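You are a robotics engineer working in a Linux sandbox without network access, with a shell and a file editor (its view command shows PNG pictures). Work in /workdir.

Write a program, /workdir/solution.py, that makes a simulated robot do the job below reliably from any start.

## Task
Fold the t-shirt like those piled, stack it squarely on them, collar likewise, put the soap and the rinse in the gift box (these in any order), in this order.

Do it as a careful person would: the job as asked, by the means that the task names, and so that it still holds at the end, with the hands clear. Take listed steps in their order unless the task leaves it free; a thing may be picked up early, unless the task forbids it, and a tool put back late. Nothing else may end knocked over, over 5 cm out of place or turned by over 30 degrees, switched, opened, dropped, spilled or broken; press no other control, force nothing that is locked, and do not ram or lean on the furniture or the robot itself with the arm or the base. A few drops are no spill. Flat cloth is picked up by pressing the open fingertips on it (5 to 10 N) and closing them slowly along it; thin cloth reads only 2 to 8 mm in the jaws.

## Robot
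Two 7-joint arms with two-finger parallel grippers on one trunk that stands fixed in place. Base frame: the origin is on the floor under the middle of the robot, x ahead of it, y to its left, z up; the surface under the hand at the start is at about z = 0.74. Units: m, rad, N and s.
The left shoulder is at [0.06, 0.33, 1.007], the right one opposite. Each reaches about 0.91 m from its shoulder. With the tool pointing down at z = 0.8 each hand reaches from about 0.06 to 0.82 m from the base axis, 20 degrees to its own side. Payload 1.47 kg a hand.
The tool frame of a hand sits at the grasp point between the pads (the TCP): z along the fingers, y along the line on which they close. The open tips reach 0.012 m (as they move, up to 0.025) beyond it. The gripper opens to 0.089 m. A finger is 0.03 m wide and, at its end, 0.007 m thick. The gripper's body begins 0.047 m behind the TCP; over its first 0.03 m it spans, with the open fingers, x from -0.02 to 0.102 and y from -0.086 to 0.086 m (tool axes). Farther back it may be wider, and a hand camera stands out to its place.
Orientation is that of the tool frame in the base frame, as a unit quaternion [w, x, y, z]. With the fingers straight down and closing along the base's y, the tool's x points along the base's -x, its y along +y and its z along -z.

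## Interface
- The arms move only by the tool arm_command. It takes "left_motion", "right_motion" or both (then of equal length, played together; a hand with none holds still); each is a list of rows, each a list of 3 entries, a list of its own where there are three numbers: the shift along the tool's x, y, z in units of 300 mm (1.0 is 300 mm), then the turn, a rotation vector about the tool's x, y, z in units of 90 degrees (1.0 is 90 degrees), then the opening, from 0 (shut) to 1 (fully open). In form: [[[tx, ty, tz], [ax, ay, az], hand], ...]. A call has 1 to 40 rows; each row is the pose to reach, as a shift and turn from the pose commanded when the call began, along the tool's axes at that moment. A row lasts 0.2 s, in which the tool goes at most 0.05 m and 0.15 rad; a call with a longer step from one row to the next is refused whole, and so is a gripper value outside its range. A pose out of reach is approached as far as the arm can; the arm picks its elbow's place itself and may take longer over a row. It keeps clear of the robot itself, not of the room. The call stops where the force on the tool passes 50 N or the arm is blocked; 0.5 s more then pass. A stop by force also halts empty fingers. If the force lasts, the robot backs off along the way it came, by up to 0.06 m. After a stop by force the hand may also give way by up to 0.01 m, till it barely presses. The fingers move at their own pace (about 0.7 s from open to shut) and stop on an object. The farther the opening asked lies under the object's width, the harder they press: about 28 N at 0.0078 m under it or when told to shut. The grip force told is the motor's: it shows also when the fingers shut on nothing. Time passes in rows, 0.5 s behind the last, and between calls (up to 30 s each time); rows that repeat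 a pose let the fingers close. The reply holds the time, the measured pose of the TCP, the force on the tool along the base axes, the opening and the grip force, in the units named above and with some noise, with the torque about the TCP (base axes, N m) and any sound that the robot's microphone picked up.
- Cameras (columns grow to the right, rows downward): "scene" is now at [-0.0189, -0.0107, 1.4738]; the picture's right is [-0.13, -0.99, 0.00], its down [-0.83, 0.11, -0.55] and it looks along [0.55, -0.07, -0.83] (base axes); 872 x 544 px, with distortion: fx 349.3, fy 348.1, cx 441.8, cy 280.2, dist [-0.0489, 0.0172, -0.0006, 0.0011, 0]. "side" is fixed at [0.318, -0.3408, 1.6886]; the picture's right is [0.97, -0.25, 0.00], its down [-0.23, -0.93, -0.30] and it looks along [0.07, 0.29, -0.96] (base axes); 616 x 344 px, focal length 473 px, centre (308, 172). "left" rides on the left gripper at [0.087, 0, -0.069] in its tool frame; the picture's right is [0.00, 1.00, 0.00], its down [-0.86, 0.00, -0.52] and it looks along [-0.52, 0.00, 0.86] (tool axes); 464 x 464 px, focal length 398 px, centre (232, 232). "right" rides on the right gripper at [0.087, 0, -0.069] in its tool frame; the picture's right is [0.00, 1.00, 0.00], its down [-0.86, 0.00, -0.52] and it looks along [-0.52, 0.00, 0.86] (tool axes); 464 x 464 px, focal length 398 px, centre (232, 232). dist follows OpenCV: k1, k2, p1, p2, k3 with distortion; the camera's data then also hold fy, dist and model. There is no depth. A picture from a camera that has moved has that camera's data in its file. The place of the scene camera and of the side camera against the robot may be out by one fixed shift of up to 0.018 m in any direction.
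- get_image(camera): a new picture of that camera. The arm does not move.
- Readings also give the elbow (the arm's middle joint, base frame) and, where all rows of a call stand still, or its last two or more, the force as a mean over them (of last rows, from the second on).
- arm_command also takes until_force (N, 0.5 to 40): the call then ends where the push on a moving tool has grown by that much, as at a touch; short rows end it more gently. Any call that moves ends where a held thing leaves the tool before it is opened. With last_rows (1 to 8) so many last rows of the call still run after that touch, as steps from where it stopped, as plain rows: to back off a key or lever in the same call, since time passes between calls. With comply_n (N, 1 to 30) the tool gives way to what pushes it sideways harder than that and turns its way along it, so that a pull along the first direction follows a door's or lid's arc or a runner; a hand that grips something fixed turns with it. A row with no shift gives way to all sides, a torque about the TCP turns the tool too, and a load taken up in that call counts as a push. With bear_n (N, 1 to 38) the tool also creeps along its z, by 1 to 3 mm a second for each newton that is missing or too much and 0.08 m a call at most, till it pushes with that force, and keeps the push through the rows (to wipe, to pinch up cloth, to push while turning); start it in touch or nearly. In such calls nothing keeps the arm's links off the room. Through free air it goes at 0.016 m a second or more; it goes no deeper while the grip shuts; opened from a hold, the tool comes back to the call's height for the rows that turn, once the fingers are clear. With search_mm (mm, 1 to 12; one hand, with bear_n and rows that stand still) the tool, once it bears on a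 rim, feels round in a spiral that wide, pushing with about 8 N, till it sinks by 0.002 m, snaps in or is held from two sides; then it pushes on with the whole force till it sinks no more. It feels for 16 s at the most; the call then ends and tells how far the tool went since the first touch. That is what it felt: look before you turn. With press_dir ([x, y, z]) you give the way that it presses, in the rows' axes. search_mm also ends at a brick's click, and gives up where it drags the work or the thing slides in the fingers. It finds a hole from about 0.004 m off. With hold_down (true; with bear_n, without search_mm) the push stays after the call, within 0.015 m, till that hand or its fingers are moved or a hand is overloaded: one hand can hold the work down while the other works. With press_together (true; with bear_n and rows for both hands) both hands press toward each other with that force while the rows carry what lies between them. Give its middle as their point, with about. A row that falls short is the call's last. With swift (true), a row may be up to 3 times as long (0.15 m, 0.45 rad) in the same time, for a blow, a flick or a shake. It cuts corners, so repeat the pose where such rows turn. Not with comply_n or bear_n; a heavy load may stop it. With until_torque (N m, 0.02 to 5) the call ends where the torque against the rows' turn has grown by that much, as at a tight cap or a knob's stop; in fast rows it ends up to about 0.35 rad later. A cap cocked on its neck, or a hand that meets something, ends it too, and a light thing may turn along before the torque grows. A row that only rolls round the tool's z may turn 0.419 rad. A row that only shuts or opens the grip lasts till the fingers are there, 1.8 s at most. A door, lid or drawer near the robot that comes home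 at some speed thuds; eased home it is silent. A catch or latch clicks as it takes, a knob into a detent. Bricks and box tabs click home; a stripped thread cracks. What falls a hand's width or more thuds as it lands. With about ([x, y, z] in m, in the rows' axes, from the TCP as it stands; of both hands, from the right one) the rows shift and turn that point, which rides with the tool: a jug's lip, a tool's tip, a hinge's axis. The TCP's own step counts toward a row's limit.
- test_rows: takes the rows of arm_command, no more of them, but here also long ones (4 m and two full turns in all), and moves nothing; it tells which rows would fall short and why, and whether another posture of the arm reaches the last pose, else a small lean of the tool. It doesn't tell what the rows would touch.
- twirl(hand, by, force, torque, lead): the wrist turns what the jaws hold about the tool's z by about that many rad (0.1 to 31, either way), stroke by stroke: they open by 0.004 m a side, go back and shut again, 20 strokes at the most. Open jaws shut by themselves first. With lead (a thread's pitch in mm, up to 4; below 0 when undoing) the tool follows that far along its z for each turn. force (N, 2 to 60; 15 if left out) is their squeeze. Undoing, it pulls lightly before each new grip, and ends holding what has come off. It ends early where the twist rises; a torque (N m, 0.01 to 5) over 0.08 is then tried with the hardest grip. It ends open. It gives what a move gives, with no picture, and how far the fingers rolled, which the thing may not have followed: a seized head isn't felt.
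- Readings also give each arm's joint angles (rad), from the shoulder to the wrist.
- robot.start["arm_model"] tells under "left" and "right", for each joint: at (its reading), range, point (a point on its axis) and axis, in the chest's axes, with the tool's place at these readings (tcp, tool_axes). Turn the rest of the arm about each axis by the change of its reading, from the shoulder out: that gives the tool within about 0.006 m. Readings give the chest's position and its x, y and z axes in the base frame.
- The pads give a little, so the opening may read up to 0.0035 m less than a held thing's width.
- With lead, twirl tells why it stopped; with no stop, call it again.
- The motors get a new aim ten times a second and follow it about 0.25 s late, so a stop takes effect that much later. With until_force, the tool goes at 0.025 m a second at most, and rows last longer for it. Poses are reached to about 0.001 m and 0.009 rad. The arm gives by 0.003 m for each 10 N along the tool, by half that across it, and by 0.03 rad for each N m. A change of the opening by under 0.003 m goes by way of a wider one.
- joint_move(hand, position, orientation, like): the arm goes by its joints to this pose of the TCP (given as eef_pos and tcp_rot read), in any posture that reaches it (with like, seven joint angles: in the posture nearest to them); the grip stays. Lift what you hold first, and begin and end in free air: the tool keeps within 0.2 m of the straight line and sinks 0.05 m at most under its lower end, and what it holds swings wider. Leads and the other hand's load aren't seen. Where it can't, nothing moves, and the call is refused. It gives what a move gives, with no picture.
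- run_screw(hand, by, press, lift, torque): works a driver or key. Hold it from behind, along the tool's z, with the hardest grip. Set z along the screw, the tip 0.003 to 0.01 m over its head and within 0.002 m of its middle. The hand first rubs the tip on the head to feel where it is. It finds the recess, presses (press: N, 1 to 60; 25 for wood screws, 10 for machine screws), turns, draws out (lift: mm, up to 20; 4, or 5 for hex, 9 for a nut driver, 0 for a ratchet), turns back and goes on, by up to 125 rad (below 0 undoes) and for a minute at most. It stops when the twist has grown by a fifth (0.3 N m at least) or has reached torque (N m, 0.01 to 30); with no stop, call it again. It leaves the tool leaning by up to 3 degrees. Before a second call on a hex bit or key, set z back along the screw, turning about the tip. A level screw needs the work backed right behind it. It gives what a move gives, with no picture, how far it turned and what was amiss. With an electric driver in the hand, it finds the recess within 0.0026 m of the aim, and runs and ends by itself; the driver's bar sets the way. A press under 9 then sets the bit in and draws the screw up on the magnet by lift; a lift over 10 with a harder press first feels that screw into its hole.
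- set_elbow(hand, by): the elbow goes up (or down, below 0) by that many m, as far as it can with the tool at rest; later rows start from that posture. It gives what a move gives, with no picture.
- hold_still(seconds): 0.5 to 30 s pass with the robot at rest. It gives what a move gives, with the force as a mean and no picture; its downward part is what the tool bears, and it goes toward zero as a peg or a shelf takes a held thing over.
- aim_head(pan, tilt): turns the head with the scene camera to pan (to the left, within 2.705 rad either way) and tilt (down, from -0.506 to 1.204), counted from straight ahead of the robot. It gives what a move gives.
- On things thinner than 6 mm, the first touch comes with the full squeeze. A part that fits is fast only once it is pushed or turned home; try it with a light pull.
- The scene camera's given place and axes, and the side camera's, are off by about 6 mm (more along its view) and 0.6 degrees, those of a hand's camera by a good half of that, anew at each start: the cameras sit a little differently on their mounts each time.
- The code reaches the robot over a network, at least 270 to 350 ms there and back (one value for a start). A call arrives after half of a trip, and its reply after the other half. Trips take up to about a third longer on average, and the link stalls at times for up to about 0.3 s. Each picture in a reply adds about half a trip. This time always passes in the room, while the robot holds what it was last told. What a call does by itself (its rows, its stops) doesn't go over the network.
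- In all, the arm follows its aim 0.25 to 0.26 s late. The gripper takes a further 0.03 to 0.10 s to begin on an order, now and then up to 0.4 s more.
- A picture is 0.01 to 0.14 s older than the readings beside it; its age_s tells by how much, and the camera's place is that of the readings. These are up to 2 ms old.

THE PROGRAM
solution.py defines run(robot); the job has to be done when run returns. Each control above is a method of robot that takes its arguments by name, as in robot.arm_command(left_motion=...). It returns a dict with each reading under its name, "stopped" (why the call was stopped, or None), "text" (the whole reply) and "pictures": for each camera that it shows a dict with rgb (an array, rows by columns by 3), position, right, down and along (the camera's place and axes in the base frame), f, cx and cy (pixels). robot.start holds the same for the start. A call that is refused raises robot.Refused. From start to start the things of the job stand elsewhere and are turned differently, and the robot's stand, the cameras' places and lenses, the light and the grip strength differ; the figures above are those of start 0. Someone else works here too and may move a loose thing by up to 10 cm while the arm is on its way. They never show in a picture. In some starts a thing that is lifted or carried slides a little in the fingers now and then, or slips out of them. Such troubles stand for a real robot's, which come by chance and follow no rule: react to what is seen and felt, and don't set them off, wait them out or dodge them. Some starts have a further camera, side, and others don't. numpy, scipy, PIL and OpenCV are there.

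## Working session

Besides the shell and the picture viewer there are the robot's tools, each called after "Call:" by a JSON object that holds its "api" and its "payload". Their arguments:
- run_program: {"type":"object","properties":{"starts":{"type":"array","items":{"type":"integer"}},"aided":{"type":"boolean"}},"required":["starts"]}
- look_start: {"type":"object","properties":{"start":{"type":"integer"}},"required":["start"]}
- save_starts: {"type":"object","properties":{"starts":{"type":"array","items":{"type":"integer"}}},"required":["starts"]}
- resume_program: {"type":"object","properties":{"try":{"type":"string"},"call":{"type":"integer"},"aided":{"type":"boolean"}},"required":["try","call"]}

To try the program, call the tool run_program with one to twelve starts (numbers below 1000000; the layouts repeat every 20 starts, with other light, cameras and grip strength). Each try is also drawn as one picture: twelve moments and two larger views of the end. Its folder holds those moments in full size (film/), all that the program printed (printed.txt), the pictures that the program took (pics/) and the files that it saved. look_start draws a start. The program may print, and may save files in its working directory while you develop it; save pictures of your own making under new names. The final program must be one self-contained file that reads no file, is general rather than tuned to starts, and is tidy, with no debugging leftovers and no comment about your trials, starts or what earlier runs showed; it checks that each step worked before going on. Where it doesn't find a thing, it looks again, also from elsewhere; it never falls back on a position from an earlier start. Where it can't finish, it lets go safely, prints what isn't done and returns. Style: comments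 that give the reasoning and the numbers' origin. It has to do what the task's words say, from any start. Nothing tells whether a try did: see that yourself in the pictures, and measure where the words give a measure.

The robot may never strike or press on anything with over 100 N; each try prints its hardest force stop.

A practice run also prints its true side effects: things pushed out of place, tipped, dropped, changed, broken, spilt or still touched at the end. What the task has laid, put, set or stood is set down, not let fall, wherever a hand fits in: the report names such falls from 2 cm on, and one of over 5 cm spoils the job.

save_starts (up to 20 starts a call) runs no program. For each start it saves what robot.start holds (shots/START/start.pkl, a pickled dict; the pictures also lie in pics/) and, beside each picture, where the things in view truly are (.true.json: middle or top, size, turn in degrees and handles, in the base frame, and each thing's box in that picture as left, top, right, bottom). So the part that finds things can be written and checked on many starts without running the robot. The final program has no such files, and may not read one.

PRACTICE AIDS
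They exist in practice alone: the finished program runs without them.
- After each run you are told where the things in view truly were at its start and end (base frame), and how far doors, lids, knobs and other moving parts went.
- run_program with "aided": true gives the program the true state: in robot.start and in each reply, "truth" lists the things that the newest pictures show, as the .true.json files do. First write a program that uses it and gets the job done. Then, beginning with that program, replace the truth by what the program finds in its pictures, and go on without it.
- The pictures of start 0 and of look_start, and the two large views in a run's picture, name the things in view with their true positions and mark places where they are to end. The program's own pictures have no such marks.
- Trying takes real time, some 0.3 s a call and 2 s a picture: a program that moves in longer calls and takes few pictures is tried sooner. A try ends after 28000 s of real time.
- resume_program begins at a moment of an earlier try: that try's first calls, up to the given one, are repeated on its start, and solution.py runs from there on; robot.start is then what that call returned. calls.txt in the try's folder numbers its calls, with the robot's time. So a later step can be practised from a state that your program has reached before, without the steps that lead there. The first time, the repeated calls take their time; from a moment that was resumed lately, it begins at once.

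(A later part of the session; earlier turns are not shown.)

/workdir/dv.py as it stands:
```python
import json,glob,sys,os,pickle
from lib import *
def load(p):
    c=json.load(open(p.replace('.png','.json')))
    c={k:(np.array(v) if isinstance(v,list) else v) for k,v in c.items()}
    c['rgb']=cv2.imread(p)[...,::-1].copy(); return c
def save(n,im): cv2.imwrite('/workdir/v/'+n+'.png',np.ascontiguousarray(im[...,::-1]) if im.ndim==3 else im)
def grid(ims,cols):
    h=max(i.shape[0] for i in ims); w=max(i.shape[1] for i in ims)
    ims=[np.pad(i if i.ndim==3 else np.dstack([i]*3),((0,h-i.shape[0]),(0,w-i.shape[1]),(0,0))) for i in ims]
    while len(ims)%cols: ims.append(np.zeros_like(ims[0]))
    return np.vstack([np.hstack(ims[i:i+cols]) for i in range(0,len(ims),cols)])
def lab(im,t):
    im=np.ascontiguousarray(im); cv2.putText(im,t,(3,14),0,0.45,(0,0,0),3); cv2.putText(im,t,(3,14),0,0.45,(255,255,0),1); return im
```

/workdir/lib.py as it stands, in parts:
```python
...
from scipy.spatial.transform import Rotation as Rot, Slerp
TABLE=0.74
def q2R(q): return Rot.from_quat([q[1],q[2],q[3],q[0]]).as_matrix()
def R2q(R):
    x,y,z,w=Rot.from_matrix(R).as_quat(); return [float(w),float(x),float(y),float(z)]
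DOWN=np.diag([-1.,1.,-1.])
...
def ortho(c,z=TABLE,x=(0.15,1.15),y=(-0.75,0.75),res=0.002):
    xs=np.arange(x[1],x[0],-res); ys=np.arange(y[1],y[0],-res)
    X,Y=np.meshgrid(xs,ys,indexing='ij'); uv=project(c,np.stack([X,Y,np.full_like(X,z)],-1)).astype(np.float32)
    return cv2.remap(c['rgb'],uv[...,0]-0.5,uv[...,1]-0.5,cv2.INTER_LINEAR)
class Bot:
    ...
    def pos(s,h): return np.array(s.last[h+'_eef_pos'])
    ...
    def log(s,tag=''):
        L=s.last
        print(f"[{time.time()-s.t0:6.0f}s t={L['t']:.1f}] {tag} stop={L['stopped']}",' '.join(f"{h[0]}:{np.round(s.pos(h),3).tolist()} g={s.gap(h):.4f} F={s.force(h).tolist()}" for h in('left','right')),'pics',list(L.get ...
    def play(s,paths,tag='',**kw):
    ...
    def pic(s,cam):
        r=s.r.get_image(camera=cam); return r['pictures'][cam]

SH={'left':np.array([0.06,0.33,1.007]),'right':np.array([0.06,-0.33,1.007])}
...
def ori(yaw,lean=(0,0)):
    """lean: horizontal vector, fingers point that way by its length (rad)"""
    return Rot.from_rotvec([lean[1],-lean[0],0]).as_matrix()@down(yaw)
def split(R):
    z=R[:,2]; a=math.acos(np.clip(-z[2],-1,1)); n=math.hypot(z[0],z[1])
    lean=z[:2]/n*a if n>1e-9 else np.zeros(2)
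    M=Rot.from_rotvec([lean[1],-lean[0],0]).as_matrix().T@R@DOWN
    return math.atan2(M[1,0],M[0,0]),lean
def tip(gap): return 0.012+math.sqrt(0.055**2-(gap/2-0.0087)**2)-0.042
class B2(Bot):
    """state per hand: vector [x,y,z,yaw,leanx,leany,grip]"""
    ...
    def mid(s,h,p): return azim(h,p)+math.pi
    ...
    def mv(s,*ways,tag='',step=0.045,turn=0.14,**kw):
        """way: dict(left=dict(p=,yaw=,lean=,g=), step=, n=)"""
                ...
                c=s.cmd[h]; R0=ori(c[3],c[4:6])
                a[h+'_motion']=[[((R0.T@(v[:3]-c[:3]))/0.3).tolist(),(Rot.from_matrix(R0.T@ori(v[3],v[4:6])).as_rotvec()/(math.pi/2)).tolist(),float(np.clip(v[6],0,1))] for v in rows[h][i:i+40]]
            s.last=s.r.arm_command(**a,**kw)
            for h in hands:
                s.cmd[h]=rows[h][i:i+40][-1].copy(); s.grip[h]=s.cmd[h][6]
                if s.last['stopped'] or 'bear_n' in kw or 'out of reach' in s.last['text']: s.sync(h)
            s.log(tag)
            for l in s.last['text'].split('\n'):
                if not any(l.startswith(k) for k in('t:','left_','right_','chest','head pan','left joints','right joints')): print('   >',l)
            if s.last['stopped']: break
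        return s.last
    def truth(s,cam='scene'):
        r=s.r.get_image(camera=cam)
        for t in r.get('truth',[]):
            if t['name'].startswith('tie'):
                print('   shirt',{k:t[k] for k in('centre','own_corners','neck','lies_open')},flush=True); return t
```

View /workdir/v/a.png

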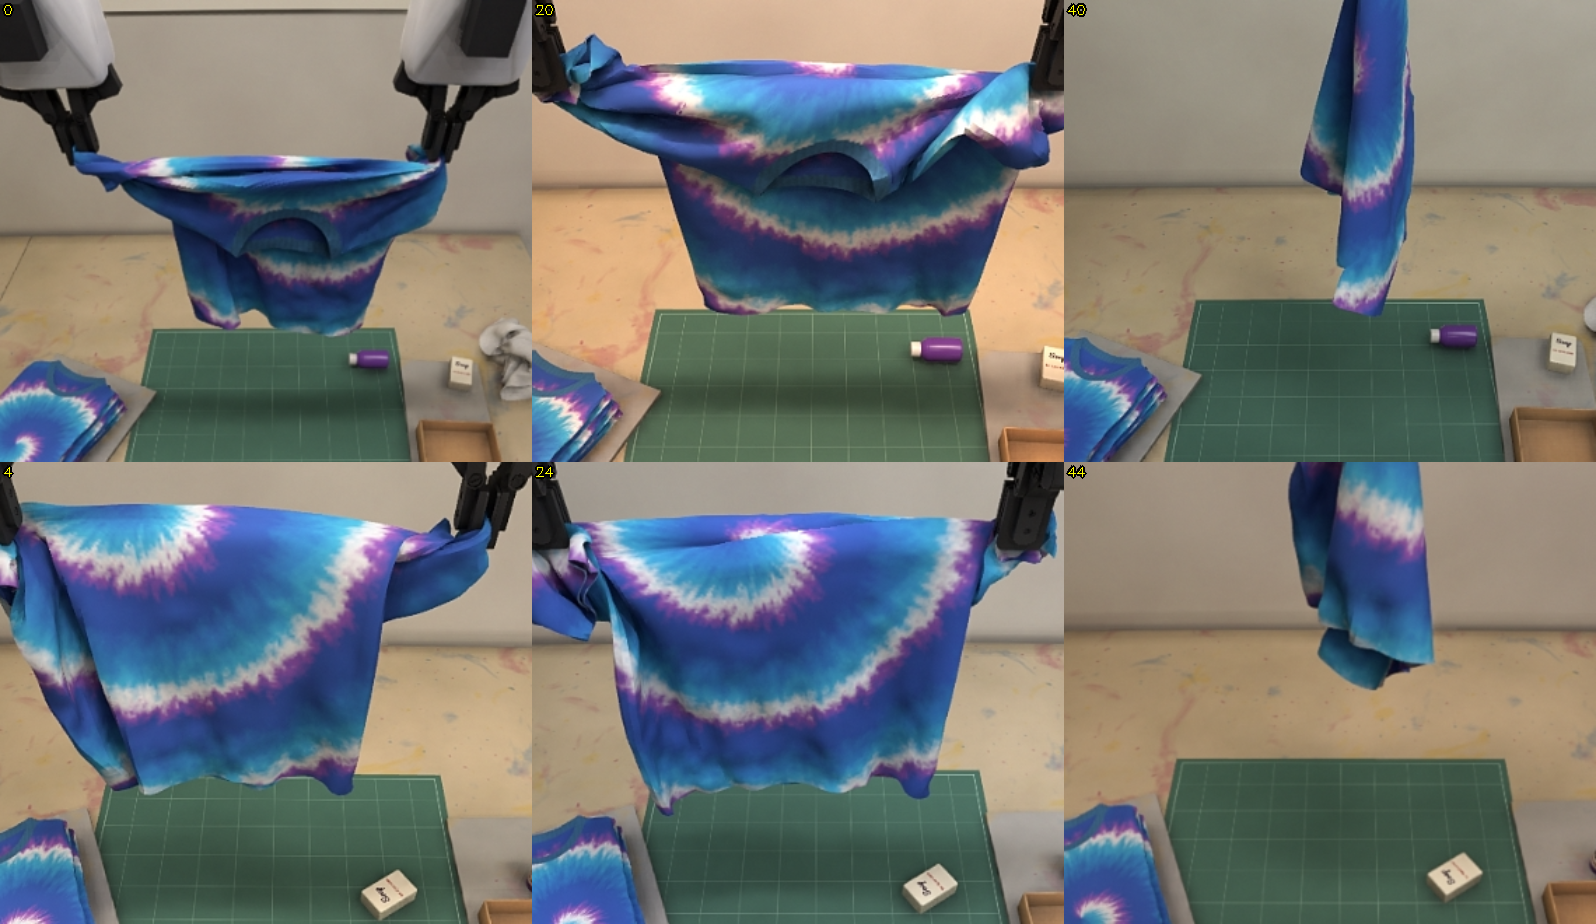

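View /workdir/v/b.png

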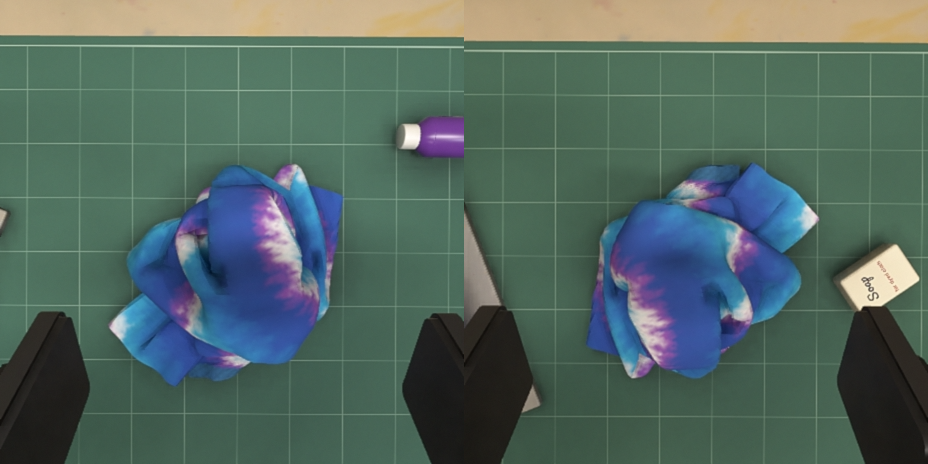

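```bash
cd /workdir; python3 - <<'EOF'
s=open('lib.py').read()
s=s.replace("print(f\"[{time.time()","P(f\"[{time.time()").replace(",'pics',list(L.get('pictures',{})),flush=True)",")").replace("print('   >',l)","P('   >',l[:150])").replace("print('   shirt',{k:t[k] for k in('centre','own_corners','neck','lies_open')},flush=True)","P('   shirt',{k:t[k] for k in('centre','own_corners','neck','lies_open','top_z')})").replace("stop={L['stopped']}","{'STOP' if L['stopped'] else ''}")
s=s.replace("TABLE=0.74\n","TABLE=0.74\ndef P(*a):\n    with open('log.txt','a') as f: print(*a,file=f)\n")
s+='''
def unit(v): v=np.asarray(v,float); return v/np.linalg.norm(v)
def hand_balls(p,yaw,lean=(0,0),gap=0.045):
    R=ori(yaw,lean); w=gap/2+0.025
    B=[(0,gap/2,0.01,0.016),(0,-gap/2,0.01,0.016),(0,w,-0.055,0.022),(0,-w,-0.055,0.022),(0,0,-0.1,0.052),(0,0,-0.17,0.05),(0.087,0,-0.075,0.028),(0.06,0,-0.11,0.02),(0,0,-0.25,0.065)]
    B=np.array(B); return np.asarray(p)+B[:,:3]@R.T,B[:,3]
def hand_gap(a,b):
    return (np.linalg.norm(a[0][:,None]-b[0][None],axis=2)-a[1][:,None]-b[1][None]).min()
def stretch_of(h,p,yaw,lean):
    z=ori(yaw,lean)[:,2]; w=np.asarray(p)-z*0.247-SH[h]
    ax=w@z; rad=np.linalg.norm(w-ax*z)
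    return math.hypot(ax,rad-0.076)
def lean_for(h,p,maxr=0.625):
    d=unit((np.asarray(p)-SH[h])[:2])
    for a in np.arange(0,1.3,0.03):
        if stretch_of(h,p,0,d*a)<maxr: break
    return d*a
'''
open('lib.py','w').write(s)
EOF
cat > solution.py <<'EOF'
import os,sys,itertools
sys.path.insert(0,'/workdir')
from lib import *
N=int(os.getcwd().split('start')[-1].split('_')[0])
V=N//20
H=('left','right')
def pick_yaws(b,pts,refs=None):
    best=None
    for ks in itertools.product(range(-3,6),repeat=len(pts)):
        Y={h:pts[h][1]+k*math.pi for h,k in zip(pts,ks)}
        if any(abs(Y[h]-b.mid(h,pts[h][0]))>2.6 for h in pts): continue
        c=sum(abs(Y[h]-(refs or {}).get(h,b.mid(h,pts[h][0]))) for h in pts)
        if len(pts)==2:
            g=hand_gap(*[hand_balls([*pts[h][0],0.77],Y[h]) for h in pts]); c+=max(0,0.02-g)*500
        if best is None or c<best[0]: best=c,Y
    return best[1]
def pinch(b,pts,gap=0.045,force=6,mode=0,refs=None):
    g=gap/0.089; Y=pick_yaws(b,pts,refs)
    b.mv({h:dict(p=[*p,0.87],yaw=Y[h],lean=lean_for(h,[*p,0.76]),g=g) for h,(p,y) in pts.items()},tag='over',swift=True,step=0.07,turn=0.3)
    b.mv({h:dict(z=0.746+tip(gap)+0.004) for h in pts},tag='down')
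    if mode==0:
        b.mv({**{h:dict() for h in pts},'n':4},{**{h:dict(g=0) for h in pts},'n':1},bear_n=force,tag='bearclose')
    elif mode==1:
        b.mv({**{h:dict() for h in pts},'n':4},bear_n=force,tag='bear')
        b.mv({**{h:dict(g=0,d=[0,0,0.003]) for h in pts},'n':6},tag='close')
    else:
        b.mv({**{h:dict(z=0.7425+tip(gap)) for h in pts},'n':2},{**{h:dict(g=0,d=[0,0,0.002]) for h in pts},'n':6},{**{h:dict(d=[0,0,0.001]) for h in pts},'n':2},tag='openloop')
def lay(b,yc,half,x0,x1,Lh,style):
    def w(x,z,**k): return dict(left=dict(p=[x,yc+half,z],lean=lean_for('left',[x,yc+half,z])),right=dict(p=[x,yc-half,z],lean=lean_for('right',[x,yc-half,z])),**k)
    s=np.sign(x1-x0); top=0.765+Lh+0.02
    if style==0:
        b.mv(w(x0,top),tag='start'); b.truth()
        b.mv(w(x0+s*0.08,top-0.05),w(x1-s*0.08,0.80),w(x1,0.775),tag='lay')
    elif style==1:
        b.mv(w(x0+s*0.25,top),tag='start'); b.truth()
        b.mv(w(x0+s*0.02,top+0.03,step=0.12),w(x0+s*0.04,top-0.02,step=0.1),w(x0+s*0.2,0.86,step=0.12),w(x1,0.775,step=0.05),tag='fling',swift=True,turn=0.4)
    b.mv(dict(left=dict(g=0.5,d=[0,0,0.002]),right=dict(g=0.5,d=[0,0,0.002]),n=3),dict(left=dict(z=0.87),right=dict(z=0.87)),tag='release')
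def park(b):
    b.mv(dict(left=dict(p=[0.42,0.38,1.0],lean=(0,0)),right=dict(p=[0.42,-0.38,1.0],lean=(0,0))),tag='park',swift=True,step=0.08,turn=0.3)
def stretch(b,z,yc,half,yaws):
    b.mv(dict(left=dict(z=0.86),right=dict(z=0.86)),dict(left=dict(p=[0.45,yc+half,z],yaw=yaws[0],lean=(0,0)),right=dict(p=[0.45,yc-half,z],yaw=yaws[1],lean=(0,0))),tag='lift')
def run(robot):
    b=B2(robot); b.log('start')
    T=[t for t in robot.start['truth'] if t['name'].startswith('tie')][0]
    c=np.array(T['centre']); C=np.array(T['own_corners']); yc=0.03
    robot.aim_head(pan=0,tilt=0.95)
    b.mv(dict(left=dict(z=1.05,yaw=math.pi),right=dict(z=1.05,yaw=math.pi)),swift=True,turn=0.4,tag='unwind')
    sl=sorted(C[2:],key=lambda p:-p[1]); pts={}
    for h,p in zip(H,sl):
        u=unit((c-p)[:2]); pts[h]=(p[:2]+u*0.015,math.atan2(u[1],u[0]))
    pinch(b,pts,gap=0.04,mode=V%3)
    stretch(b,1.08,yc,0.155,[b.cmd[h][3] for h in H])
    lay(b,yc,0.155,0.62,0.28,0.29,V%2)
    park(b); T=b.truth(); C=np.array(T['own_corners'])[:,:2]
    k=0 if C[0,1]>C[1,1] else 1
    hl,hr=C[k],C[1-k]; e=unit(hl-hr); n=np.array([e[1],-e[0]]); n*=np.sign(n@(np.array(T['centre'][:2])-hl))
    a=math.atan2(e[1],e[0]); ins=0.02
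    da=[0,0,math.pi/4,math.pi/4,math.pi/2,math.pi/2][V]
    P('hem',hl,hr)
    pts=dict(left=(hl-e*ins+n*ins,a+da),right=(hr+e*ins+n*ins,a-da))
    pinch(b,pts,gap=0.04,mode=V%3)
    stretch(b,1.18,yc,0.12,[b.cmd[h][3] for h in H])
    b.mv(dict(left=dict(d=[0,0.04,0]),right=dict(d=[0,-0.04,0])),until_force=2.0,tag='stretch')
    half=(b.pos('left')[1]-b.pos('right')[1])/2-0.003
    if k==1: lay(b,yc,half,0.70,0.25,0.39,V%2)
    else: lay(b,yc,half,0.22,0.68,0.39,V%2)
    park(b); T=b.truth(); c=T['centre']
    b.mv(dict(left=dict(p=[c[0]-0.04,c[1],1.22],yaw=math.pi,lean=(0.54,0),g=1)),tag='look',swift=True,step=0.08,turn=0.3); b.pic('left')
    for dx,dy in((0.1,0.1),(0.1,-0.1),(-0.1,-0.1),(-0.1,0.1)):
        if V>1: break
        b.mv(dict(left=dict(p=[c[0]-0.04+dx,c[1]+dy,1.0])),tag='look',swift=True,step=0.08); b.pic('left')
EOF
```

```text
(no output)
```

Call:
{"api": "run_program", "payload": {"starts": [6,26,46,66,86,106,13,33,53,73,93,113], "aided": true}}

```text
start 6: the program ran to its end; ended at 73 s after 33 calls; force stops 0; side effects: none; picture: runs/005_start6/film.png
truly, at the start (base frame, m): tie-dyed t-shirt middle [0.455, 0.016, 0.772], its own corners (two of the hem, then the upper outer ends) [[0.534, 0.021, 0.741], [0.462, 0.012, 0.741], [0.406, 0.114, 0.741], [0.51, -0.061, 0.741]], the middle of its top edge [0.371, 0.038, 0.745], 21% lying open; soap middle [0.596, -0.292, 0.759], turned -88.0 degrees; gift box top [0.348, -0.273, 0.753], turned -88.0 degrees; rinse middle [0.564, -0.217, 0.785], turned -61.0 degrees; bandana middle [0.586, -0.46, 0.765], its own corners [[0.565, -0.48, 0.741], [0.492, -0.407, 0.747], [0.572, -0.509, 0.765], [0.708, -0.466, 0.741]], 17% lying open; gift board middle [0.418,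 -0.271, 0.744], turned -88.0 degrees; gift box middle [0.348, -0.273, 0.766], turned -88.0 degrees
truly, at the end (base frame, m): tie-dyed t-shirt middle [0.435, 0.04, 0.746], its own corners (two of the hem, then the upper outer ends) [[0.193, -0.032, 0.744], [0.253, 0.197, 0.742], [0.553, 0.248, 0.749], [0.462, -0.141, 0.746]], the middle of its top edge [0.627, 0.005, 0.743], 86% lying open; soap middle [0.596, -0.292, 0.759], turned -88.0 degrees; gift box top [0.348, -0.273, 0.753], turned -88.0 degrees; rinse middle [0.564, -0.217, 0.785], turned -61.0 degrees; gift box middle [0.348, -0.273, 0.766], turned -88.0 degrees; gift board middle [0.418, -0.271, 0.744], turned -88.0 degrees; bandana middle [0.586, -0.46, 0.765], its own corners [[0.565, -0.48, 0.741], [0.492, -0.407, 0.747], [0.572, -0.509, 0.765], [0.708, -0.466, 0.741]], 17% lying open; folded stock shirt middle [0.423, 0.417, 0.801], turned -109.0 degrees; folded stock shirt middle [0.42, 0.411, 0.78], turned -107.0 degrees; folded stock shirt middle [0.43, 0.413, 0.759], turned -110.0 degrees; market board middle [0.427, 0.414, 0.744], turned -109.0 degrees

start 26: the program ran to its end; ended at 75 s after 35 calls; force stops 0; side effects: none; picture: runs/005_start26/film.png
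truly, at the start (base frame, m): tie-dyed t-shirt middle [0.455, 0.016, 0.772], its own corners (two of the hem, then the upper outer ends) [[0.534, 0.021, 0.741], [0.462, 0.012, 0.741], [0.406, 0.114, 0.741], [0.51, -0.061, 0.741]], the middle of its top edge [0.371, 0.038, 0.745], 21% lying open; soap middle [0.596, -0.292, 0.759], turned -88.0 degrees; gift box top [0.348, -0.273, 0.753], turned -88.0 degrees; rinse middle [0.564, -0.217, 0.785], turned -61.0 degrees; gift box middle [0.348, -0.273, 0.766], turned -88.0 degrees; gift board middle [0.418, -0.271, 0.744], turned -88.0 degrees; bandana middle [0.586, -0.46, 0.765], its own corners [[0.565, -0.48, 0.741], [0.492, -0.407, 0.747], [0.572, -0.509, 0.765], [0.708, -0.466, 0.741]], 17% lying open
truly, at the end (base frame, m): tie-dyed t-shirt middle [0.426, 0.035, 0.745], its own corners (two of the hem, then the upper outer ends) [[0.259, -0.136, 0.746], [0.26, 0.186, 0.754], [0.538, 0.21, 0.76], [0.538, -0.184, 0.749]], the middle of its top edge [0.623, 0.047, 0.744], 86% lying open; soap middle [0.596, -0.292, 0.759], turned -88.0 degrees; gift box top [0.348, -0.273, 0.753], turned -88.0 degrees; rinse middle [0.564, -0.217, 0.785], turned -61.0 degrees; gift box middle [0.348, -0.273, 0.766], turned -88.0 degrees; gift board middle [0.418, -0.271, 0.744], turned -88.0 degrees; bandana middle [0.586, -0.46, 0.765], its own corners [[0.565, -0.48, 0.741], [0.492, -0.407, 0.747], [0.572, -0.509, 0.765], [0.708, -0.466, 0.741]], 17% lying open; folded stock shirt middle [0.423, 0.417, 0.801], turned -109.0 degrees; folded stock shirt middle [0.42, 0.411, 0.78], turned -107.0 degrees; folded stock shirt middle [0.43, 0.413, 0.759], turned -110.0 degrees; market board middle [0.427, 0.414, 0.744], turned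 -109.0 degrees

start 46: the program ran to its end; ended at 67 s after 25 calls; force stops 0; side effects: none; picture: runs/005_start46/film.png
truly, at the start (base frame, m): tie-dyed t-shirt middle [0.455, 0.016, 0.772], its own corners (two of the hem, then the upper outer ends) [[0.534, 0.02, 0.741], [0.462, 0.012, 0.741], [0.406, 0.114, 0.741], [0.51, -0.061, 0.741]], the middle of its top edge [0.371, 0.038, 0.745], 21% lying open; soap middle [0.596, -0.292, 0.759], turned -88.0 degrees; gift box top [0.348, -0.274, 0.753], turned -88.0 degrees; rinse middle [0.564, -0.218, 0.785], turned -61.0 degrees; gift box middle [0.348, -0.274, 0.766], turned -88.0 degrees; gift board middle [0.418, -0.271, 0.744], turned -88.0 degrees; bandana middle [0.586, -0.46, 0.765], its own corners [[0.565, -0.48, 0.741], [0.492, -0.407, 0.747], [0.572, -0.509, 0.765], [0.708, -0.466, 0.741]], 17% lying open
truly, at the end (base frame, m): tie-dyed t-shirt middle [0.403, 0.05, 0.746], its own corners (two of the hem, then the upper outer ends) [[0.253, -0.109, 0.747], [0.258, 0.177, 0.746], [0.44, 0.226, 0.748], [0.54, -0.16, 0.743]], the middle of its top edge [0.594, 0.078, 0.742], 82% lying open; soap middle [0.596, -0.292, 0.759], turned -88.0 degrees; gift box top [0.348, -0.274, 0.753], turned -88.0 degrees; rinse middle [0.564, -0.218, 0.785], turned -61.0 degrees; gift box middle [0.348, -0.274, 0.766], turned -88.0 degrees; gift board middle [0.418, -0.271, 0.744], turned -88.0 degrees; bandana middle [0.586, -0.46, 0.765], its own corners [[0.565, -0.48, 0.741], [0.492, -0.407, 0.747], [0.572, -0.509, 0.765], [0.708, -0.466, 0.741]], 17% lying open

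start 66: the program ran to its end; ended at 55 s after 25 calls; force stops 0; side effects: none; picture: runs/005_start66/film.png
truly, at the start (base frame, m): tie-dyed t-shirt middle [0.455, 0.016, 0.772], its own corners (two of the hem, then the upper outer ends) [[0.534, 0.021, 0.741], [0.462, 0.012, 0.741], [0.406, 0.114, 0.741], [0.51, -0.061, 0.741]], the middle of its top edge [0.371, 0.038, 0.745], 21% lying open; soap middle [0.596, -0.292, 0.759], turned -88.0 degrees; gift box top [0.348, -0.273, 0.753], turned -88.0 degrees; rinse middle [0.564, -0.217, 0.785], turned -61.0 degrees; bandana middle [0.586, -0.46, 0.765], its own corners [[0.565, -0.48, 0.741], [0.492, -0.407, 0.747], [0.572, -0.509, 0.765], [0.708, -0.466, 0.741]], 17% lying open; gift board middle [0.418, -0.271, 0.744], turned -88.0 degrees; gift box middle [0.348, -0.273, 0.766], turned -88.0 degrees
truly, at the end (base frame, m): tie-dyed t-shirt middle [0.463, 0.188, 0.754], its own corners (two of the hem, then the upper outer ends) [[0.487, 0.193, 0.764], [0.264, 0.19, 0.762], [0.53, 0.187, 0.755], [0.555, 0.222, 0.75]], the middle of its top edge [0.533, 0.219, 0.759], 31% lying open; soap middle [0.596, -0.292, 0.759], turned -88.0 degrees; gift box top [0.348, -0.273, 0.753], turned -88.0 degrees; rinse middle [0.564, -0.217, 0.785], turned -61.0 degrees; gift box middle [0.348, -0.273, 0.766], turned -88.0 degrees; gift board middle [0.418, -0.271, 0.744], turned -88.0 degrees; bandana middle [0.586, -0.46, 0.765], its own corners [[0.565, -0.48, 0.741], [0.492, -0.407, 0.747], [0.572, -0.509, 0.765], [0.708, -0.466, 0.741]], 17% lying open

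start 86: the program ran to its end; ended at 75 s after 27 calls; force stops 0; side effects: none; picture: runs/005_start86/film.png
truly, at the start (base frame, m): tie-dyed t-shirt middle [0.455, 0.016, 0.772], its own corners (two of the hem, then the upper outer ends) [[0.534, 0.021, 0.741], [0.462, 0.012, 0.741], [0.406, 0.114, 0.741], [0.51, -0.061, 0.741]], the middle of its top edge [0.371, 0.038, 0.745], 21% lying open; soap middle [0.596, -0.292, 0.759], turned -88.0 degrees; gift box top [0.348, -0.273, 0.753], turned -88.0 degrees; rinse middle [0.564, -0.217, 0.785], turned -61.0 degrees; gift box middle [0.348, -0.273, 0.766], turned -88.0 degrees; gift board middle [0.418, -0.271, 0.744], turned -88.0 degrees; bandana middle [0.586, -0.46, 0.765], its own corners [[0.565, -0.48, 0.741], [0.492, -0.407, 0.747], [0.572, -0.509, 0.765], [0.708, -0.466, 0.741]], 17% lying open
truly, at the end (base frame, m): tie-dyed t-shirt middle [0.393, 0.032, 0.746], its own corners (two of the hem, then the upper outer ends) [[0.275, -0.106, 0.746], [0.271, 0.168, 0.746], [0.445, 0.228, 0.748], [0.5, -0.177, 0.741]], the middle of its top edge [0.59, 0.044, 0.743], 78% lying open; soap middle [0.596, -0.292, 0.759], turned -88.0 degrees; gift box top [0.348, -0.273, 0.753], turned -88.0 degrees; rinse middle [0.564, -0.217, 0.785], turned -61.0 degrees; gift box middle [0.348, -0.273, 0.766], turned -88.0 degrees; gift board middle [0.418, -0.271, 0.744], turned -88.0 degrees; bandana middle [0.586, -0.46, 0.765], its own corners [[0.565, -0.48, 0.741], [0.492, -0.407, 0.747], [0.572, -0.509, 0.765], [0.708, -0.466, 0.741]], 17% lying open

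start 106: the program ran to its end; ended at 62 s after 25 calls; force stops 0; side effects: none; picture: runs/005_start106/film.png
truly, at the start (base frame, m): tie-dyed t-shirt middle [0.455, 0.016, 0.772], its own corners (two of the hem, then the upper outer ends) [[0.534, 0.02, 0.741], [0.462, 0.012, 0.741], [0.406, 0.114, 0.741], [0.51, -0.061, 0.741]], the middle of its top edge [0.371, 0.038, 0.745], 21% lying open; soap middle [0.596, -0.292, 0.759], turned -88.0 degrees; gift box top [0.348, -0.274, 0.753], turned -88.0 degrees; rinse middle [0.564, -0.218, 0.785], turned -61.0 degrees; gift box middle [0.348, -0.274, 0.766], turned -88.0 degrees; gift board middle [0.418, -0.271, 0.744], turned -88.0 degrees; bandana middle [0.586, -0.46, 0.765], its own corners [[0.565, -0.48, 0.741], [0.492, -0.407, 0.747], [0.572, -0.509, 0.765], [0.708, -0.466, 0.741]], 17% lying open
truly, at the end (base frame, m): tie-dyed t-shirt middle [0.436, 0.026, 0.751], its own corners (two of the hem, then the upper outer ends) [[0.273, -0.064, 0.747], [0.271, 0.148, 0.767], [0.54, 0.159, 0.766], [0.532, -0.124, 0.75]], the middle of its top edge [0.579, 0.003, 0.752], 65% lying open; soap middle [0.596, -0.292, 0.759], turned -88.0 degrees; gift box top [0.348, -0.274, 0.753], turned -88.0 degrees; rinse middle [0.564, -0.218, 0.785], turned -61.0 degrees; gift box middle [0.348, -0.274, 0.766], turned -88.0 degrees; gift board middle [0.418, -0.271, 0.744], turned -88.0 degrees; bandana middle [0.586, -0.46, 0.765], its own corners [[0.565, -0.48, 0.741], [0.492, -0.407, 0.747], [0.572, -0.509, 0.765], [0.708, -0.466, 0.741]], 17% lying open

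start 13: the program ran to its end; ended at 69 s after 33 calls; force stops 0; side effects: none; picture: runs/005_start13/film.png
truly, at the start (base frame, m): tie-dyed t-shirt middle [0.461, 0.034, 0.772], its own corners (two of the hem, then the upper outer ends) [[0.382, 0.03, 0.741], [0.454, 0.038, 0.741], [0.51, -0.064, 0.741], [0.406, 0.111, 0.741]], the middle of its top edge [0.545, 0.012, 0.745], 20% lying open; soap middle [0.476, -0.292, 0.761], turned 77.0 degrees; gift box top [0.352, -0.275, 0.753], turned -101.0 degrees; rinse middle [0.584, -0.291, 0.785], turned 124.0 degrees; bandana middle [0.586, -0.46, 0.765], its own corners [[0.565, -0.48, 0.741], [0.492, -0.407, 0.747], [0.572, -0.509, 0.765], [0.708, -0.466, 0.741]], 17% lying open; gift board middle [0.42, -0.289, 0.744], turned -101.0 degrees; gift box middle [0.352, -0.275, 0.766], turned -101.0 degrees; folded stock shirt middle [0.422, 0.349, 0.801], turned -87.0 degrees; folded stock shirt middle [0.422, 0.343, 0.78], turned -86.0 degrees
truly, at the end (base frame, m): tie-dyed t-shirt middle [0.505, 0.045, 0.747], its own corners (two of the hem, then the upper outer ends) [[0.705, 0.162, 0.742], [0.715, -0.082, 0.742], [0.43, -0.094, 0.745], [0.399, 0.208, 0.741]], the middle of its top edge [0.316, 0.042, 0.742], 83% lying open; soap middle [0.476, -0.292, 0.761], turned 77.0 degrees; gift box top [0.352, -0.275, 0.753], turned -101.0 degrees; rinse middle [0.584, -0.291, 0.785], turned 124.0 degrees; gift board middle [0.42, -0.289, 0.744], turned -101.0 degrees; gift box middle [0.352, -0.275, 0.766], turned -101.0 degrees; folded stock shirt middle [0.422, 0.349, 0.801], turned -87.0 degrees; bandana middle [0.586, -0.46, 0.765], its own corners [[0.565, -0.48, 0.741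], [0.492, -0.407, 0.747], [0.572, -0.509, 0.765], [0.708, -0.466, 0.741]], 17% lying open; folded stock shirt middle [0.422, 0.343, 0.78], turned -86.0 degrees; folded stock shirt middle [0.434, 0.35, 0.759], turned -89.0 degrees; market board middle [0.427, 0.348, 0.744], turned -88.0 degrees

start 33: the program ran to its end; ended at 77 s after 35 calls; force stops 0; side effects: none; picture: runs/005_start33/film.png
truly, at the start (base frame, m): tie-dyed t-shirt middle [0.461, 0.034, 0.772], its own corners (two of the hem, then the upper outer ends) [[0.382, 0.03, 0.741], [0.454, 0.038, 0.741], [0.51, -0.064, 0.741], [0.406, 0.111, 0.741]], the middle of its top edge [0.545, 0.012, 0.745], 20% lying open; soap middle [0.476, -0.292, 0.761], turned 77.0 degrees; gift box top [0.352, -0.275, 0.753], turned -101.0 degrees; rinse middle [0.584, -0.291, 0.785], turned 124.0 degrees; bandana middle [0.586, -0.46, 0.765], its own corners [[0.565, -0.48, 0.741], [0.492, -0.407, 0.747], [0.572, -0.509, 0.765], [0.708, -0.466, 0.741]], 17% lying open; gift board middle [0.421, -0.289, 0.744], turned -101.0 degrees; gift box middle [0.352, -0.275, 0.766], turned -101.0 degrees; folded stock shirt middle [0.422, 0.349, 0.801], turned -87.0 degrees; folded stock shirt middle [0.422, 0.343, 0.78], turned -86.0 degrees
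truly, at the end (base frame, m): tie-dyed t-shirt middle [0.491, 0.03, 0.745], its own corners (two of the hem, then the upper outer ends) [[0.69, 0.194, 0.742], [0.689, -0.124, 0.742], [0.377, -0.192, 0.744], [0.375, 0.221, 0.744]], the middle of its top edge [0.299, 0.03, 0.745], 91% lying open; soap middle [0.476, -0.292, 0.761], turned 77.0 degrees; gift box top [0.352, -0.275, 0.753], turned -101.0 degrees; rinse middle [0.584, -0.291, 0.785], turned 124.0 degrees; gift board middle [0.421, -0.289, 0.744], turned -101.0 degrees; gift box middle [0.352, -0.275, 0.766], turned -101.0 degrees; bandana middle [0.586, -0.46, 0.765], its own corners [[0.565, -0.48, 0.741], [0.492, -0.407, 0.747], [0.572, -0.509, 0.765], [0.708, -0.466, 0.741]], 17% lying open; folded stock shirt middle [0.422, 0.349, 0.801], turned -87.0 degrees; folded stock shirt middle [0.422, 0.343, 0.78], turned -86.0 degrees; folded stock shirt middle [0.434, 0.35, 0.759], turned -89.0 degrees; market board middle [0.426, 0.348, 0.744], turned -88.0 degrees

start 53: the program ran to its end; ended at 61 s after 25 calls; force stops 0; side effects: none; picture: runs/005_start53/film.png
truly, at the start (base frame, m): tie-dyed t-shirt middle [0.461, 0.034, 0.772], its own corners (two of the hem, then the upper outer ends) [[0.382, 0.03, 0.741], [0.454, 0.038, 0.741], [0.51, -0.064, 0.741], [0.406, 0.111, 0.741]], the middle of its top edge [0.545, 0.012, 0.745], 20% lying open; soap middle [0.476, -0.292, 0.761], turned 77.0 degrees; gift box top [0.352, -0.275, 0.753], turned -101.0 degrees; rinse middle [0.584, -0.291, 0.785], turned 124.0 degrees; bandana middle [0.586, -0.46, 0.765], its own corners [[0.565, -0.48, 0.741], [0.492, -0.407, 0.747], [0.572, -0.509, 0.765], [0.708, -0.466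, 0.741]], 17% lying open; gift board middle [0.421, -0.289, 0.744], turned -101.0 degrees; gift box middle [0.352, -0.275, 0.766], turned -101.0 degrees; folded stock shirt middle [0.422, 0.349, 0.801], turned -87.0 degrees; folded stock shirt middle [0.422, 0.343, 0.78], turned -86.0 degrees; folded stock shirt middle [0.434, 0.35, 0.759], turned -89.0 degrees; market board middle [0.426, 0.348, 0.744], turned -88.0 degrees
truly, at the end (base frame, m): tie-dyed t-shirt middle [0.499, 0.015, 0.745], its own corners (two of the hem, then the upper outer ends) [[0.704, 0.162, 0.746], [0.681, -0.094, 0.741], [0.43, -0.128, 0.746], [0.422, 0.173, 0.748]], the middle of its top edge [0.304, 0.007, 0.743], 88% lying open; soap middle [0.476, -0.292, 0.761], turned 77.0 degrees; gift box top [0.352, -0.275, 0.753], turned -101.0 degrees; rinse middle [0.584, -0.291, 0.785], turned 124.0 degrees; gift board middle [0.421, -0.289, 0.744], turned -101.0 degrees; gift box middle [0.352, -0.275, 0.766], turned -101.0 degrees; bandana middle [0.586, -0.46, 0.765], its own corners [[0.565, -0.48, 0.741], [0.492, -0.407, 0.747], [0.572, -0.509, 0.765], [0.708, -0.466, 0.741]], 17% lying open

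start 73: the program ran to its end; ended at 64 s after 25 calls; force stops 0; side effects: none; picture: runs/005_start73/film.png
truly, at the start (base frame, m): tie-dyed t-shirt middle [0.461, 0.034, 0.772], its own corners (two of the hem, then the upper outer ends) [[0.382, 0.03, 0.741], [0.454, 0.038, 0.741], [0.51, -0.064, 0.741], [0.406, 0.111, 0.741]], the middle of its top edge [0.545, 0.012, 0.745], 20% lying open; soap middle [0.476, -0.292, 0.761], turned 77.0 degrees; gift box top [0.352, -0.275, 0.753], turned -101.0 degrees; rinse middle [0.584, -0.291, 0.785], turned 124.0 degrees; bandana middle [0.586, -0.46, 0.765], its own corners [[0.565, -0.48, 0.741], [0.492, -0.407, 0.747], [0.572, -0.509, 0.765], [0.708, -0.466, 0.741]], 17% lying open; gift board middle [0.421, -0.289, 0.744], turned -101.0 degrees; gift box middle [0.352, -0.275, 0.766], turned -101.0 degrees; folded stock shirt middle [0.422, 0.349, 0.801], turned -87.0 degrees; folded stock shirt middle [0.422, 0.343, 0.78], turned -86.0 degrees; folded stock shirt middle [0.434, 0.35, 0.759], turned -89.0 degrees; market board middle [0.426, 0.348, 0.744], turned -88.0 degrees
truly, at the end (base frame, m): tie-dyed t-shirt middle [0.501, 0.052, 0.747], its own corners (two of the hem, then the upper outer ends) [[0.712, 0.158, 0.742], [0.715, -0.081, 0.742], [0.377, -0.102, 0.745], [0.386, 0.201, 0.744]], the middle of its top edge [0.32, 0.052, 0.745], 81% lying open; soap middle [0.476, -0.292, 0.761], turned 77.0 degrees; gift box top [0.352, -0.275, 0.753], turned -101.0 degrees; rinse middle [0.584, -0.291, 0.785], turned 124.0 degrees; gift board middle [0.421, -0.289, 0.744], turned -101.0 degrees; gift box middle [0.352, -0.275, 0.766], turned -101.0 degrees; bandana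 middle [0.586, -0.46, 0.765], its own corners [[0.565, -0.48, 0.741], [0.492, -0.407, 0.747], [0.572, -0.509, 0.765], [0.708, -0.466, 0.741]], 17% lying open

start 93: the program ran to its end; ended at 64 s after 27 calls; force stops 0; side effects: none; picture: runs/005_start93/film.png
truly, at the start (base frame, m): tie-dyed t-shirt middle [0.461, 0.034, 0.772], its own corners (two of the hem, then the upper outer ends) [[0.382, 0.03, 0.741], [0.454, 0.038, 0.741], [0.51, -0.064, 0.741], [0.406, 0.111, 0.741]], the middle of its top edge [0.545, 0.012, 0.745], 20% lying open; soap middle [0.476, -0.292, 0.761], turned 77.0 degrees; gift box top [0.352, -0.275, 0.753], turned -101.0 degrees; rinse middle [0.584, -0.291, 0.785], turned 124.0 degrees; gift box middle [0.352, -0.275, 0.766], turned -101.0 degrees; folded stock shirt middle [0.422, 0.349, 0.801], turned -87.0 degrees; gift board middle [0.42, -0.289, 0.744], turned -101.0 degrees; folded stock shirt middle [0.422, 0.343, 0.78], turned -86.0 degrees; bandana middle [0.586, -0.46, 0.765], its own corners [[0.565, -0.48, 0.741], [0.492, -0.407, 0.747], [0.572, -0.509, 0.765], [0.708, -0.466, 0.741]], 17% lying open; folded stock shirt middle [0.434, 0.35, 0.759], turned -89.0 degrees; market board middle [0.427, 0.348, 0.744], turned -88.0 degrees
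truly, at the end (base frame, m): tie-dyed t-shirt middle [0.487, 0.04, 0.745], its own corners (two of the hem, then the upper outer ends) [[0.705, 0.167, 0.742], [0.703, -0.118, 0.748], [0.417, -0.105, 0.747], [0.415, 0.192, 0.748]], the middle of its top edge [0.289, 0.038, 0.742], 90% lying open; soap middle [0.476, -0.292, 0.761], turned 77.0 degrees; gift box top [0.352, -0.275, 0.753], turned -101.0 degrees; rinse middle [0.584, -0.291, 0.785], turned 124.0 degrees; gift board middle [0.42, -0.289, 0.744], turned -101.0 degrees; gift box middle [0.352, -0.275, 0.766], turned -101.0 degrees; bandana middle [0.586, -0.46, 0.765], its own corners [[0.565, -0.48, 0.741], [0.492, -0.407, 0.747], [0.572, -0.509, 0.765], [0.708, -0.466, 0.741]], 17% lying open

start 113: the program ran to its end; ended at 73 s after 25 calls; force stops 0; side effects: none; picture: runs/005_start113/film.png
truly, at the start (base frame, m): tie-dyed t-shirt middle [0.461, 0.034, 0.772], its own corners (two of the hem, then the upper outer ends) [[0.382, 0.03, 0.741], [0.454, 0.038, 0.741], [0.51, -0.064, 0.741], [0.406, 0.111, 0.741]], the middle of its top edge [0.545, 0.012, 0.745], 20% lying open; soap middle [0.476, -0.292, 0.761], turned 77.0 degrees; gift box top [0.352, -0.275, 0.753], turned -101.0 degrees; rinse middle [0.584, -0.291, 0.785], turned 124.0 degrees; gift box middle [0.352, -0.275, 0.766], turned -101.0 degrees; gift board middle [0.42, -0.289, 0.744], turned -101.0 degrees; bandana middle [0.586, -0.46, 0.765], its own corners [[0.565, -0.48, 0.741], [0.492, -0.407, 0.747], [0.572, -0.509, 0.765], [0.708, -0.466, 0.741]], 17% lying open; folded stock shirt middle [0.422, 0.349, 0.801], turned -87.0 degrees; folded stock shirt middle [0.422, 0.343, 0.78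], turned -86.0 degrees
truly, at the end (base frame, m): tie-dyed t-shirt middle [0.444, 0.166, 0.757], its own corners (two of the hem, then the upper outer ends) [[0.702, 0.198, 0.742], [0.492, 0.216, 0.742], [0.279, 0.11, 0.747], [0.358, 0.232, 0.75]], the middle of its top edge [0.369, 0.151, 0.743], 38% lying open; soap middle [0.476, -0.292, 0.761], turned 77.0 degrees; gift box top [0.352, -0.275, 0.753], turned -101.0 degrees; rinse middle [0.584, -0.291, 0.785], turned 124.0 degrees; gift board middle [0.42, -0.289, 0.744], turned -101.0 degrees; gift box middle [0.352, -0.275, 0.766], turned -101.0 degrees; bandana middle [0.586, -0.46, 0.765], its own corners [[0.565, -0.48, 0.741], [0.492, -0.407, 0.747], [0.572, -0.509, 0.765], [0.708, -0.466, 0.741]], 17% lying open
```

```bash
cd /workdir; cut -c1-230 runs/005_start46/log.txt; grep -h -E "close|openloop|bear|lift|stretch" runs/005_start{6,26}/log.txt | cut -c1-200; python3 -c "
from dv import *
ims=[];ims2=[]
for s in [6, 26, 46, 66, 86, 106, 13, 33, 53, 73, 93, 113]:
    f=sorted(glob.glob(f'runs/005_start{s}/pics/*scene.png'))
    ims.append(lab(ortho(load(f[-1]),x=(0.15,0.78),y=(-0.27,0.33),res=0.002),str(s)))
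    ims2.append(lab(ortho(load(f[2]),x=(0.15,0.78),y=(-0.27,0.33),res=0.002),str(s)))
save('a',grid(ims,6));save('b',grid(ims2,6))
"
```

```text
[     0s t=0.0] start  l:[0.463, -0.006, 1.023] g=0.0888 F=[-1.1, -0.9, -0.5] r:[0.383, -0.371, 1.074] g=0.0887 F=[-0.2, -0.3, 0.2]
[     5s t=3.8] unwind  l:[0.463, -0.006, 1.05] g=0.0888 F=[0.1, -0.4, 0.3] r:[0.383, -0.371, 1.05] g=0.0887 F=[-0.9, 0.7, -0.1]
[     8s t=6.0] over  l:[0.413, 0.101, 0.87] g=0.0401 F=[-0.2, 0.1, 1.0] r:[0.5, -0.049, 0.87] g=0.0400 F=[0.5, -0.6, 0.3]
[    21s t=7.6] down  l:[0.414, 0.101, 0.773] g=0.0401 F=[0.3, -0.8, -0.3] r:[0.502, -0.049, 0.774] g=0.0400 F=[0.7, -0.1, 1.3]
[   269s t=16.6] openloop  l:[0.413, 0.101, 0.769] g=0.0076 F=[0.1, -0.6, 0.7] r:[0.502, -0.048, 0.771] g=0.0070 F=[0.1, 0.7, 4.9]
[   337s t=19.2] lift  l:[0.451, 0.185, 1.079] g=0.0052 F=[-0.5, 0.0, -1.2] r:[0.449, -0.125, 1.079] g=0.0064 F=[0.1, -0.2, -1.4]
[   366s t=21.0] start  l:[0.62, 0.185, 1.073] g=0.0052 F=[0.0, 0.5, -1.3] r:[0.62, -0.125, 1.074] g=0.0064 F=[1.0, 0.5, -0.8]
   shirt {'centre': [0.618, 0.012, 0.957], 'own_corners': [[0.621, -0.122, 0.775], [0.628, 0.161, 0.807], [0.612, 0.201, 1.056], [0.627, -0.141, 1.037]], 'neck': [0.606, 0.022, 0.927], 'lies_open': 0.17, 'top_z': 1.069}
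[   437s t=24.7] lay  l:[0.278, 0.186, 0.775] g=0.0052 F=[-0.5, 0.2, -0.3] r:[0.28, -0.126, 0.776] g=0.0067 F=[0.4, 0.3, 3.7]
[   533s t=31.9] release  l:[0.279, 0.186, 0.87] g=0.0443 F=[-0.5, 0.2, 0.8] r:[0.28, -0.126, 0.871] g=0.0443 F=[0.5, 0.0, 1.0]
[   541s t=34.3] park  l:[0.42, 0.38, 0.998] g=0.0443 F=[-0.5, -0.4, -0.4] r:[0.422, -0.379, 0.999] g=0.0443 F=[0.4, -0.4, 0.2]
   shirt {'centre': [0.367, 0.009, 0.75], 'own_corners': [[0.547, -0.15, 0.747], [0.512, 0.16, 0.745], [0.275, 0.207, 0.75], [0.299, -0.14, 0.755]], 'neck': [0.389, 0.013, 0.742], 'lies_open': 0.57, 'top_z': 0.779}
hem [0.512 0.16 ] [ 0.547 -0.15 ]
[   547s t=38.3] over  l:[0.495, 0.138, 0.871] g=0.0397 F=[-0.4, 0.6, 0.2] r:[0.525, -0.132, 0.87] g=0.0397 F=[-0.6, 1.0, -0.6]
[   551s t=39.7] down  l:[0.494, 0.138, 0.774] g=0.0397 F=[0.2, -0.6, -0.6] r:[0.525, -0.133, 0.773] g=0.0397 F=[0.2, 0.1, -0.3]
[   614s t=44.5] openloop  l:[0.494, 0.138, 0.77] g=0.0038 F=[0.9, -1.1, -0.1] r:[0.525, -0.132, 0.769] g=0.0029 F=[0.1, 0.2, 1.1]
[   659s t=48.3] lift  l:[0.452, 0.149, 1.179] g=0.0038 F=[0.2, -0.1, -0.6] r:[0.451, -0.09, 1.18] g=0.0029 F=[0.6, -0.1, -1.4]
[   683s t=50.4] stretch STOP l:[0.451, 0.169, 1.178] g=0.0038 F=[-0.1, -1.5, -0.1] r:[0.45, -0.112, 1.18] g=0.0029 F=[-0.2, 1.1, -0.4]
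   > stopped in row 1 (right hand): the force on the tool changed by as much as was asked; the commanded pose now lies on the row's line, as far along as t
[   714s t=53.1] start  l:[0.699, 0.169, 1.176] g=0.0038 F=[-0.3, -0.4, -0.9] r:[0.699, -0.106, 1.174] g=0.0029 F=[0.1, 1.4, -0.3]
   shirt {'centre': [0.7, 0.044, 0.968], 'own_corners': [[0.715, -0.104, 1.148], [0.717, 0.175, 1.147], [0.628, 0.199, 0.866], [0.715, -0.147, 0.833]], 'neck': [0.712, 0.062, 0.771], 'lies_open': 0.15, 'top_z': 1.176}
[   768s t=57.5] lay  l:[0.248, 0.171, 0.778] g=0.0038 F=[0.4, -2.7, 0.1] r:[0.25, -0.108, 0.775] g=0.0029 F=[-0.1, 0.9, 1.0]
[   792s t=60.8] release  l:[0.249, 0.17, 0.872] g=0.0447 F=[-0.8, 0.2, -0.4] r:[0.25, -0.108, 0.871] g=0.0444 F=[0.4, -0.2, -0.2]
[   796s t=63.5] park  l:[0.418, 0.383, 1.001] g=0.0444 F=[-0.1, 0.1, 0.3] r:[0.422, -0.381, 1.0] g=0.0444 F=[-0.1, -1.0, 0.0]
   shirt {'centre': [0.403, 0.05, 0.746], 'own_corners': [[0.253, -0.109, 0.747], [0.258, 0.177, 0.746], [0.44, 0.226, 0.748], [0.54, -0.16, 0.743]], 'neck': [0.594, 0.078, 0.742], 'lies_open': 0.82, 'top_z': 0.774}
[   801s t=66.8] look  l:[0.362, 0.054, 1.22] g=0.0888 F=[0.5, -0.8, 0.2] r:[0.422, -0.381, 1.0] g=0.0444 F=[-0.7, 0.1, 0.0]
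[   114s t=11.3] bearclose  l:[0.413, 0.099, 0.768] g=0.0050 F=[-0.7, -0.6, 5.8] r:[0.502, -0.048, 0.771] g=0.0054 F=[0.1, -1.2, 5.5]
[   186s t=14.1] lift  l:[0.451, 0.186, 1.078] g=0.0049 F=[0.4, 0.0, 0.9] r:[0.452, -0.125, 1.077] g=0.0052 F=[0.2, -0.1, -0.2]
[   558s t=40.9] bearclose  l:[0.503, 0.119, 0.767] g=0.0032 F=[-0.9, -0.4, 5.2] r:[0.504, -0.11, 0.768] g=0.0044 F=[-1.2, 0.3, 5.3]
[   606s t=44.1] lift  l:[0.447, 0.15, 1.179] g=0.0032 F=[-0.1, 0.3, -0.6] r:[0.45, -0.09, 1.177] g=0.0044 F=[0.1, 0.3, 0.3]
[   623s t=45.8] stretch STOP l:[0.448, 0.159, 1.179] g=0.0032 F=[0.2, -1.9, 0.2] r:[0.45, -0.099, 1.177] g=0.0044 F=[0.4, 2.7, -0.8]
[    64s t=10.6] bear  l:[0.415, 0.101, 0.767] g=0.0399 F=[-1.4, 0.1, 5.4] r:[0.502, -0.047, 0.77] g=0.0396 F=[-0.5, -0.5, 4.4]
[   274s t=18.4] close  l:[0.415, 0.1, 0.769] g=0.0069 F=[-0.4, 0.3, 2.8] r:[0.502, -0.047, 0.772] g=0.0063 F=[-1.0, -0.6, 1.8]
[   341s t=21.1] lift  l:[0.449, 0.184, 1.079] g=0.0065 F=[0.1, -0.4, -1.0] r:[0.451, -0.126, 1.077] g=0.0059 F=[0.9, -0.2, -0.7]
[   524s t=39.0] bear  l:[0.534, 0.136, 0.766] g=0.0403 F=[-1.9, -0.3, 5.6] r:[0.532, -0.142, 0.766] g=0.0404 F=[-0.8, -1.8, 5.6]
[   635s t=47.0] close  l:[0.535, 0.135, 0.768] g=0.0065 F=[0.4, -1.4, 3.3] r:[0.532, -0.142, 0.768] g=0.0056 F=[-0.6, 0.5, 2.8]
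[   681s t=50.3] lift  l:[0.449, 0.15, 1.176] g=0.0037 F=[-1.0, -0.2, -0.9] r:[0.45, -0.089, 1.178] g=0.0036 F=[-0.4, -0.5, -0.2]
[   710s t=52.9] stretch STOP l:[0.45, 0.181, 1.176] g=0.0037 F=[0.0, -1.7, -0.2] r:[0.451, -0.119, 1.178] g=0.0036 F=[1.2, 1.4, -1.0]
```

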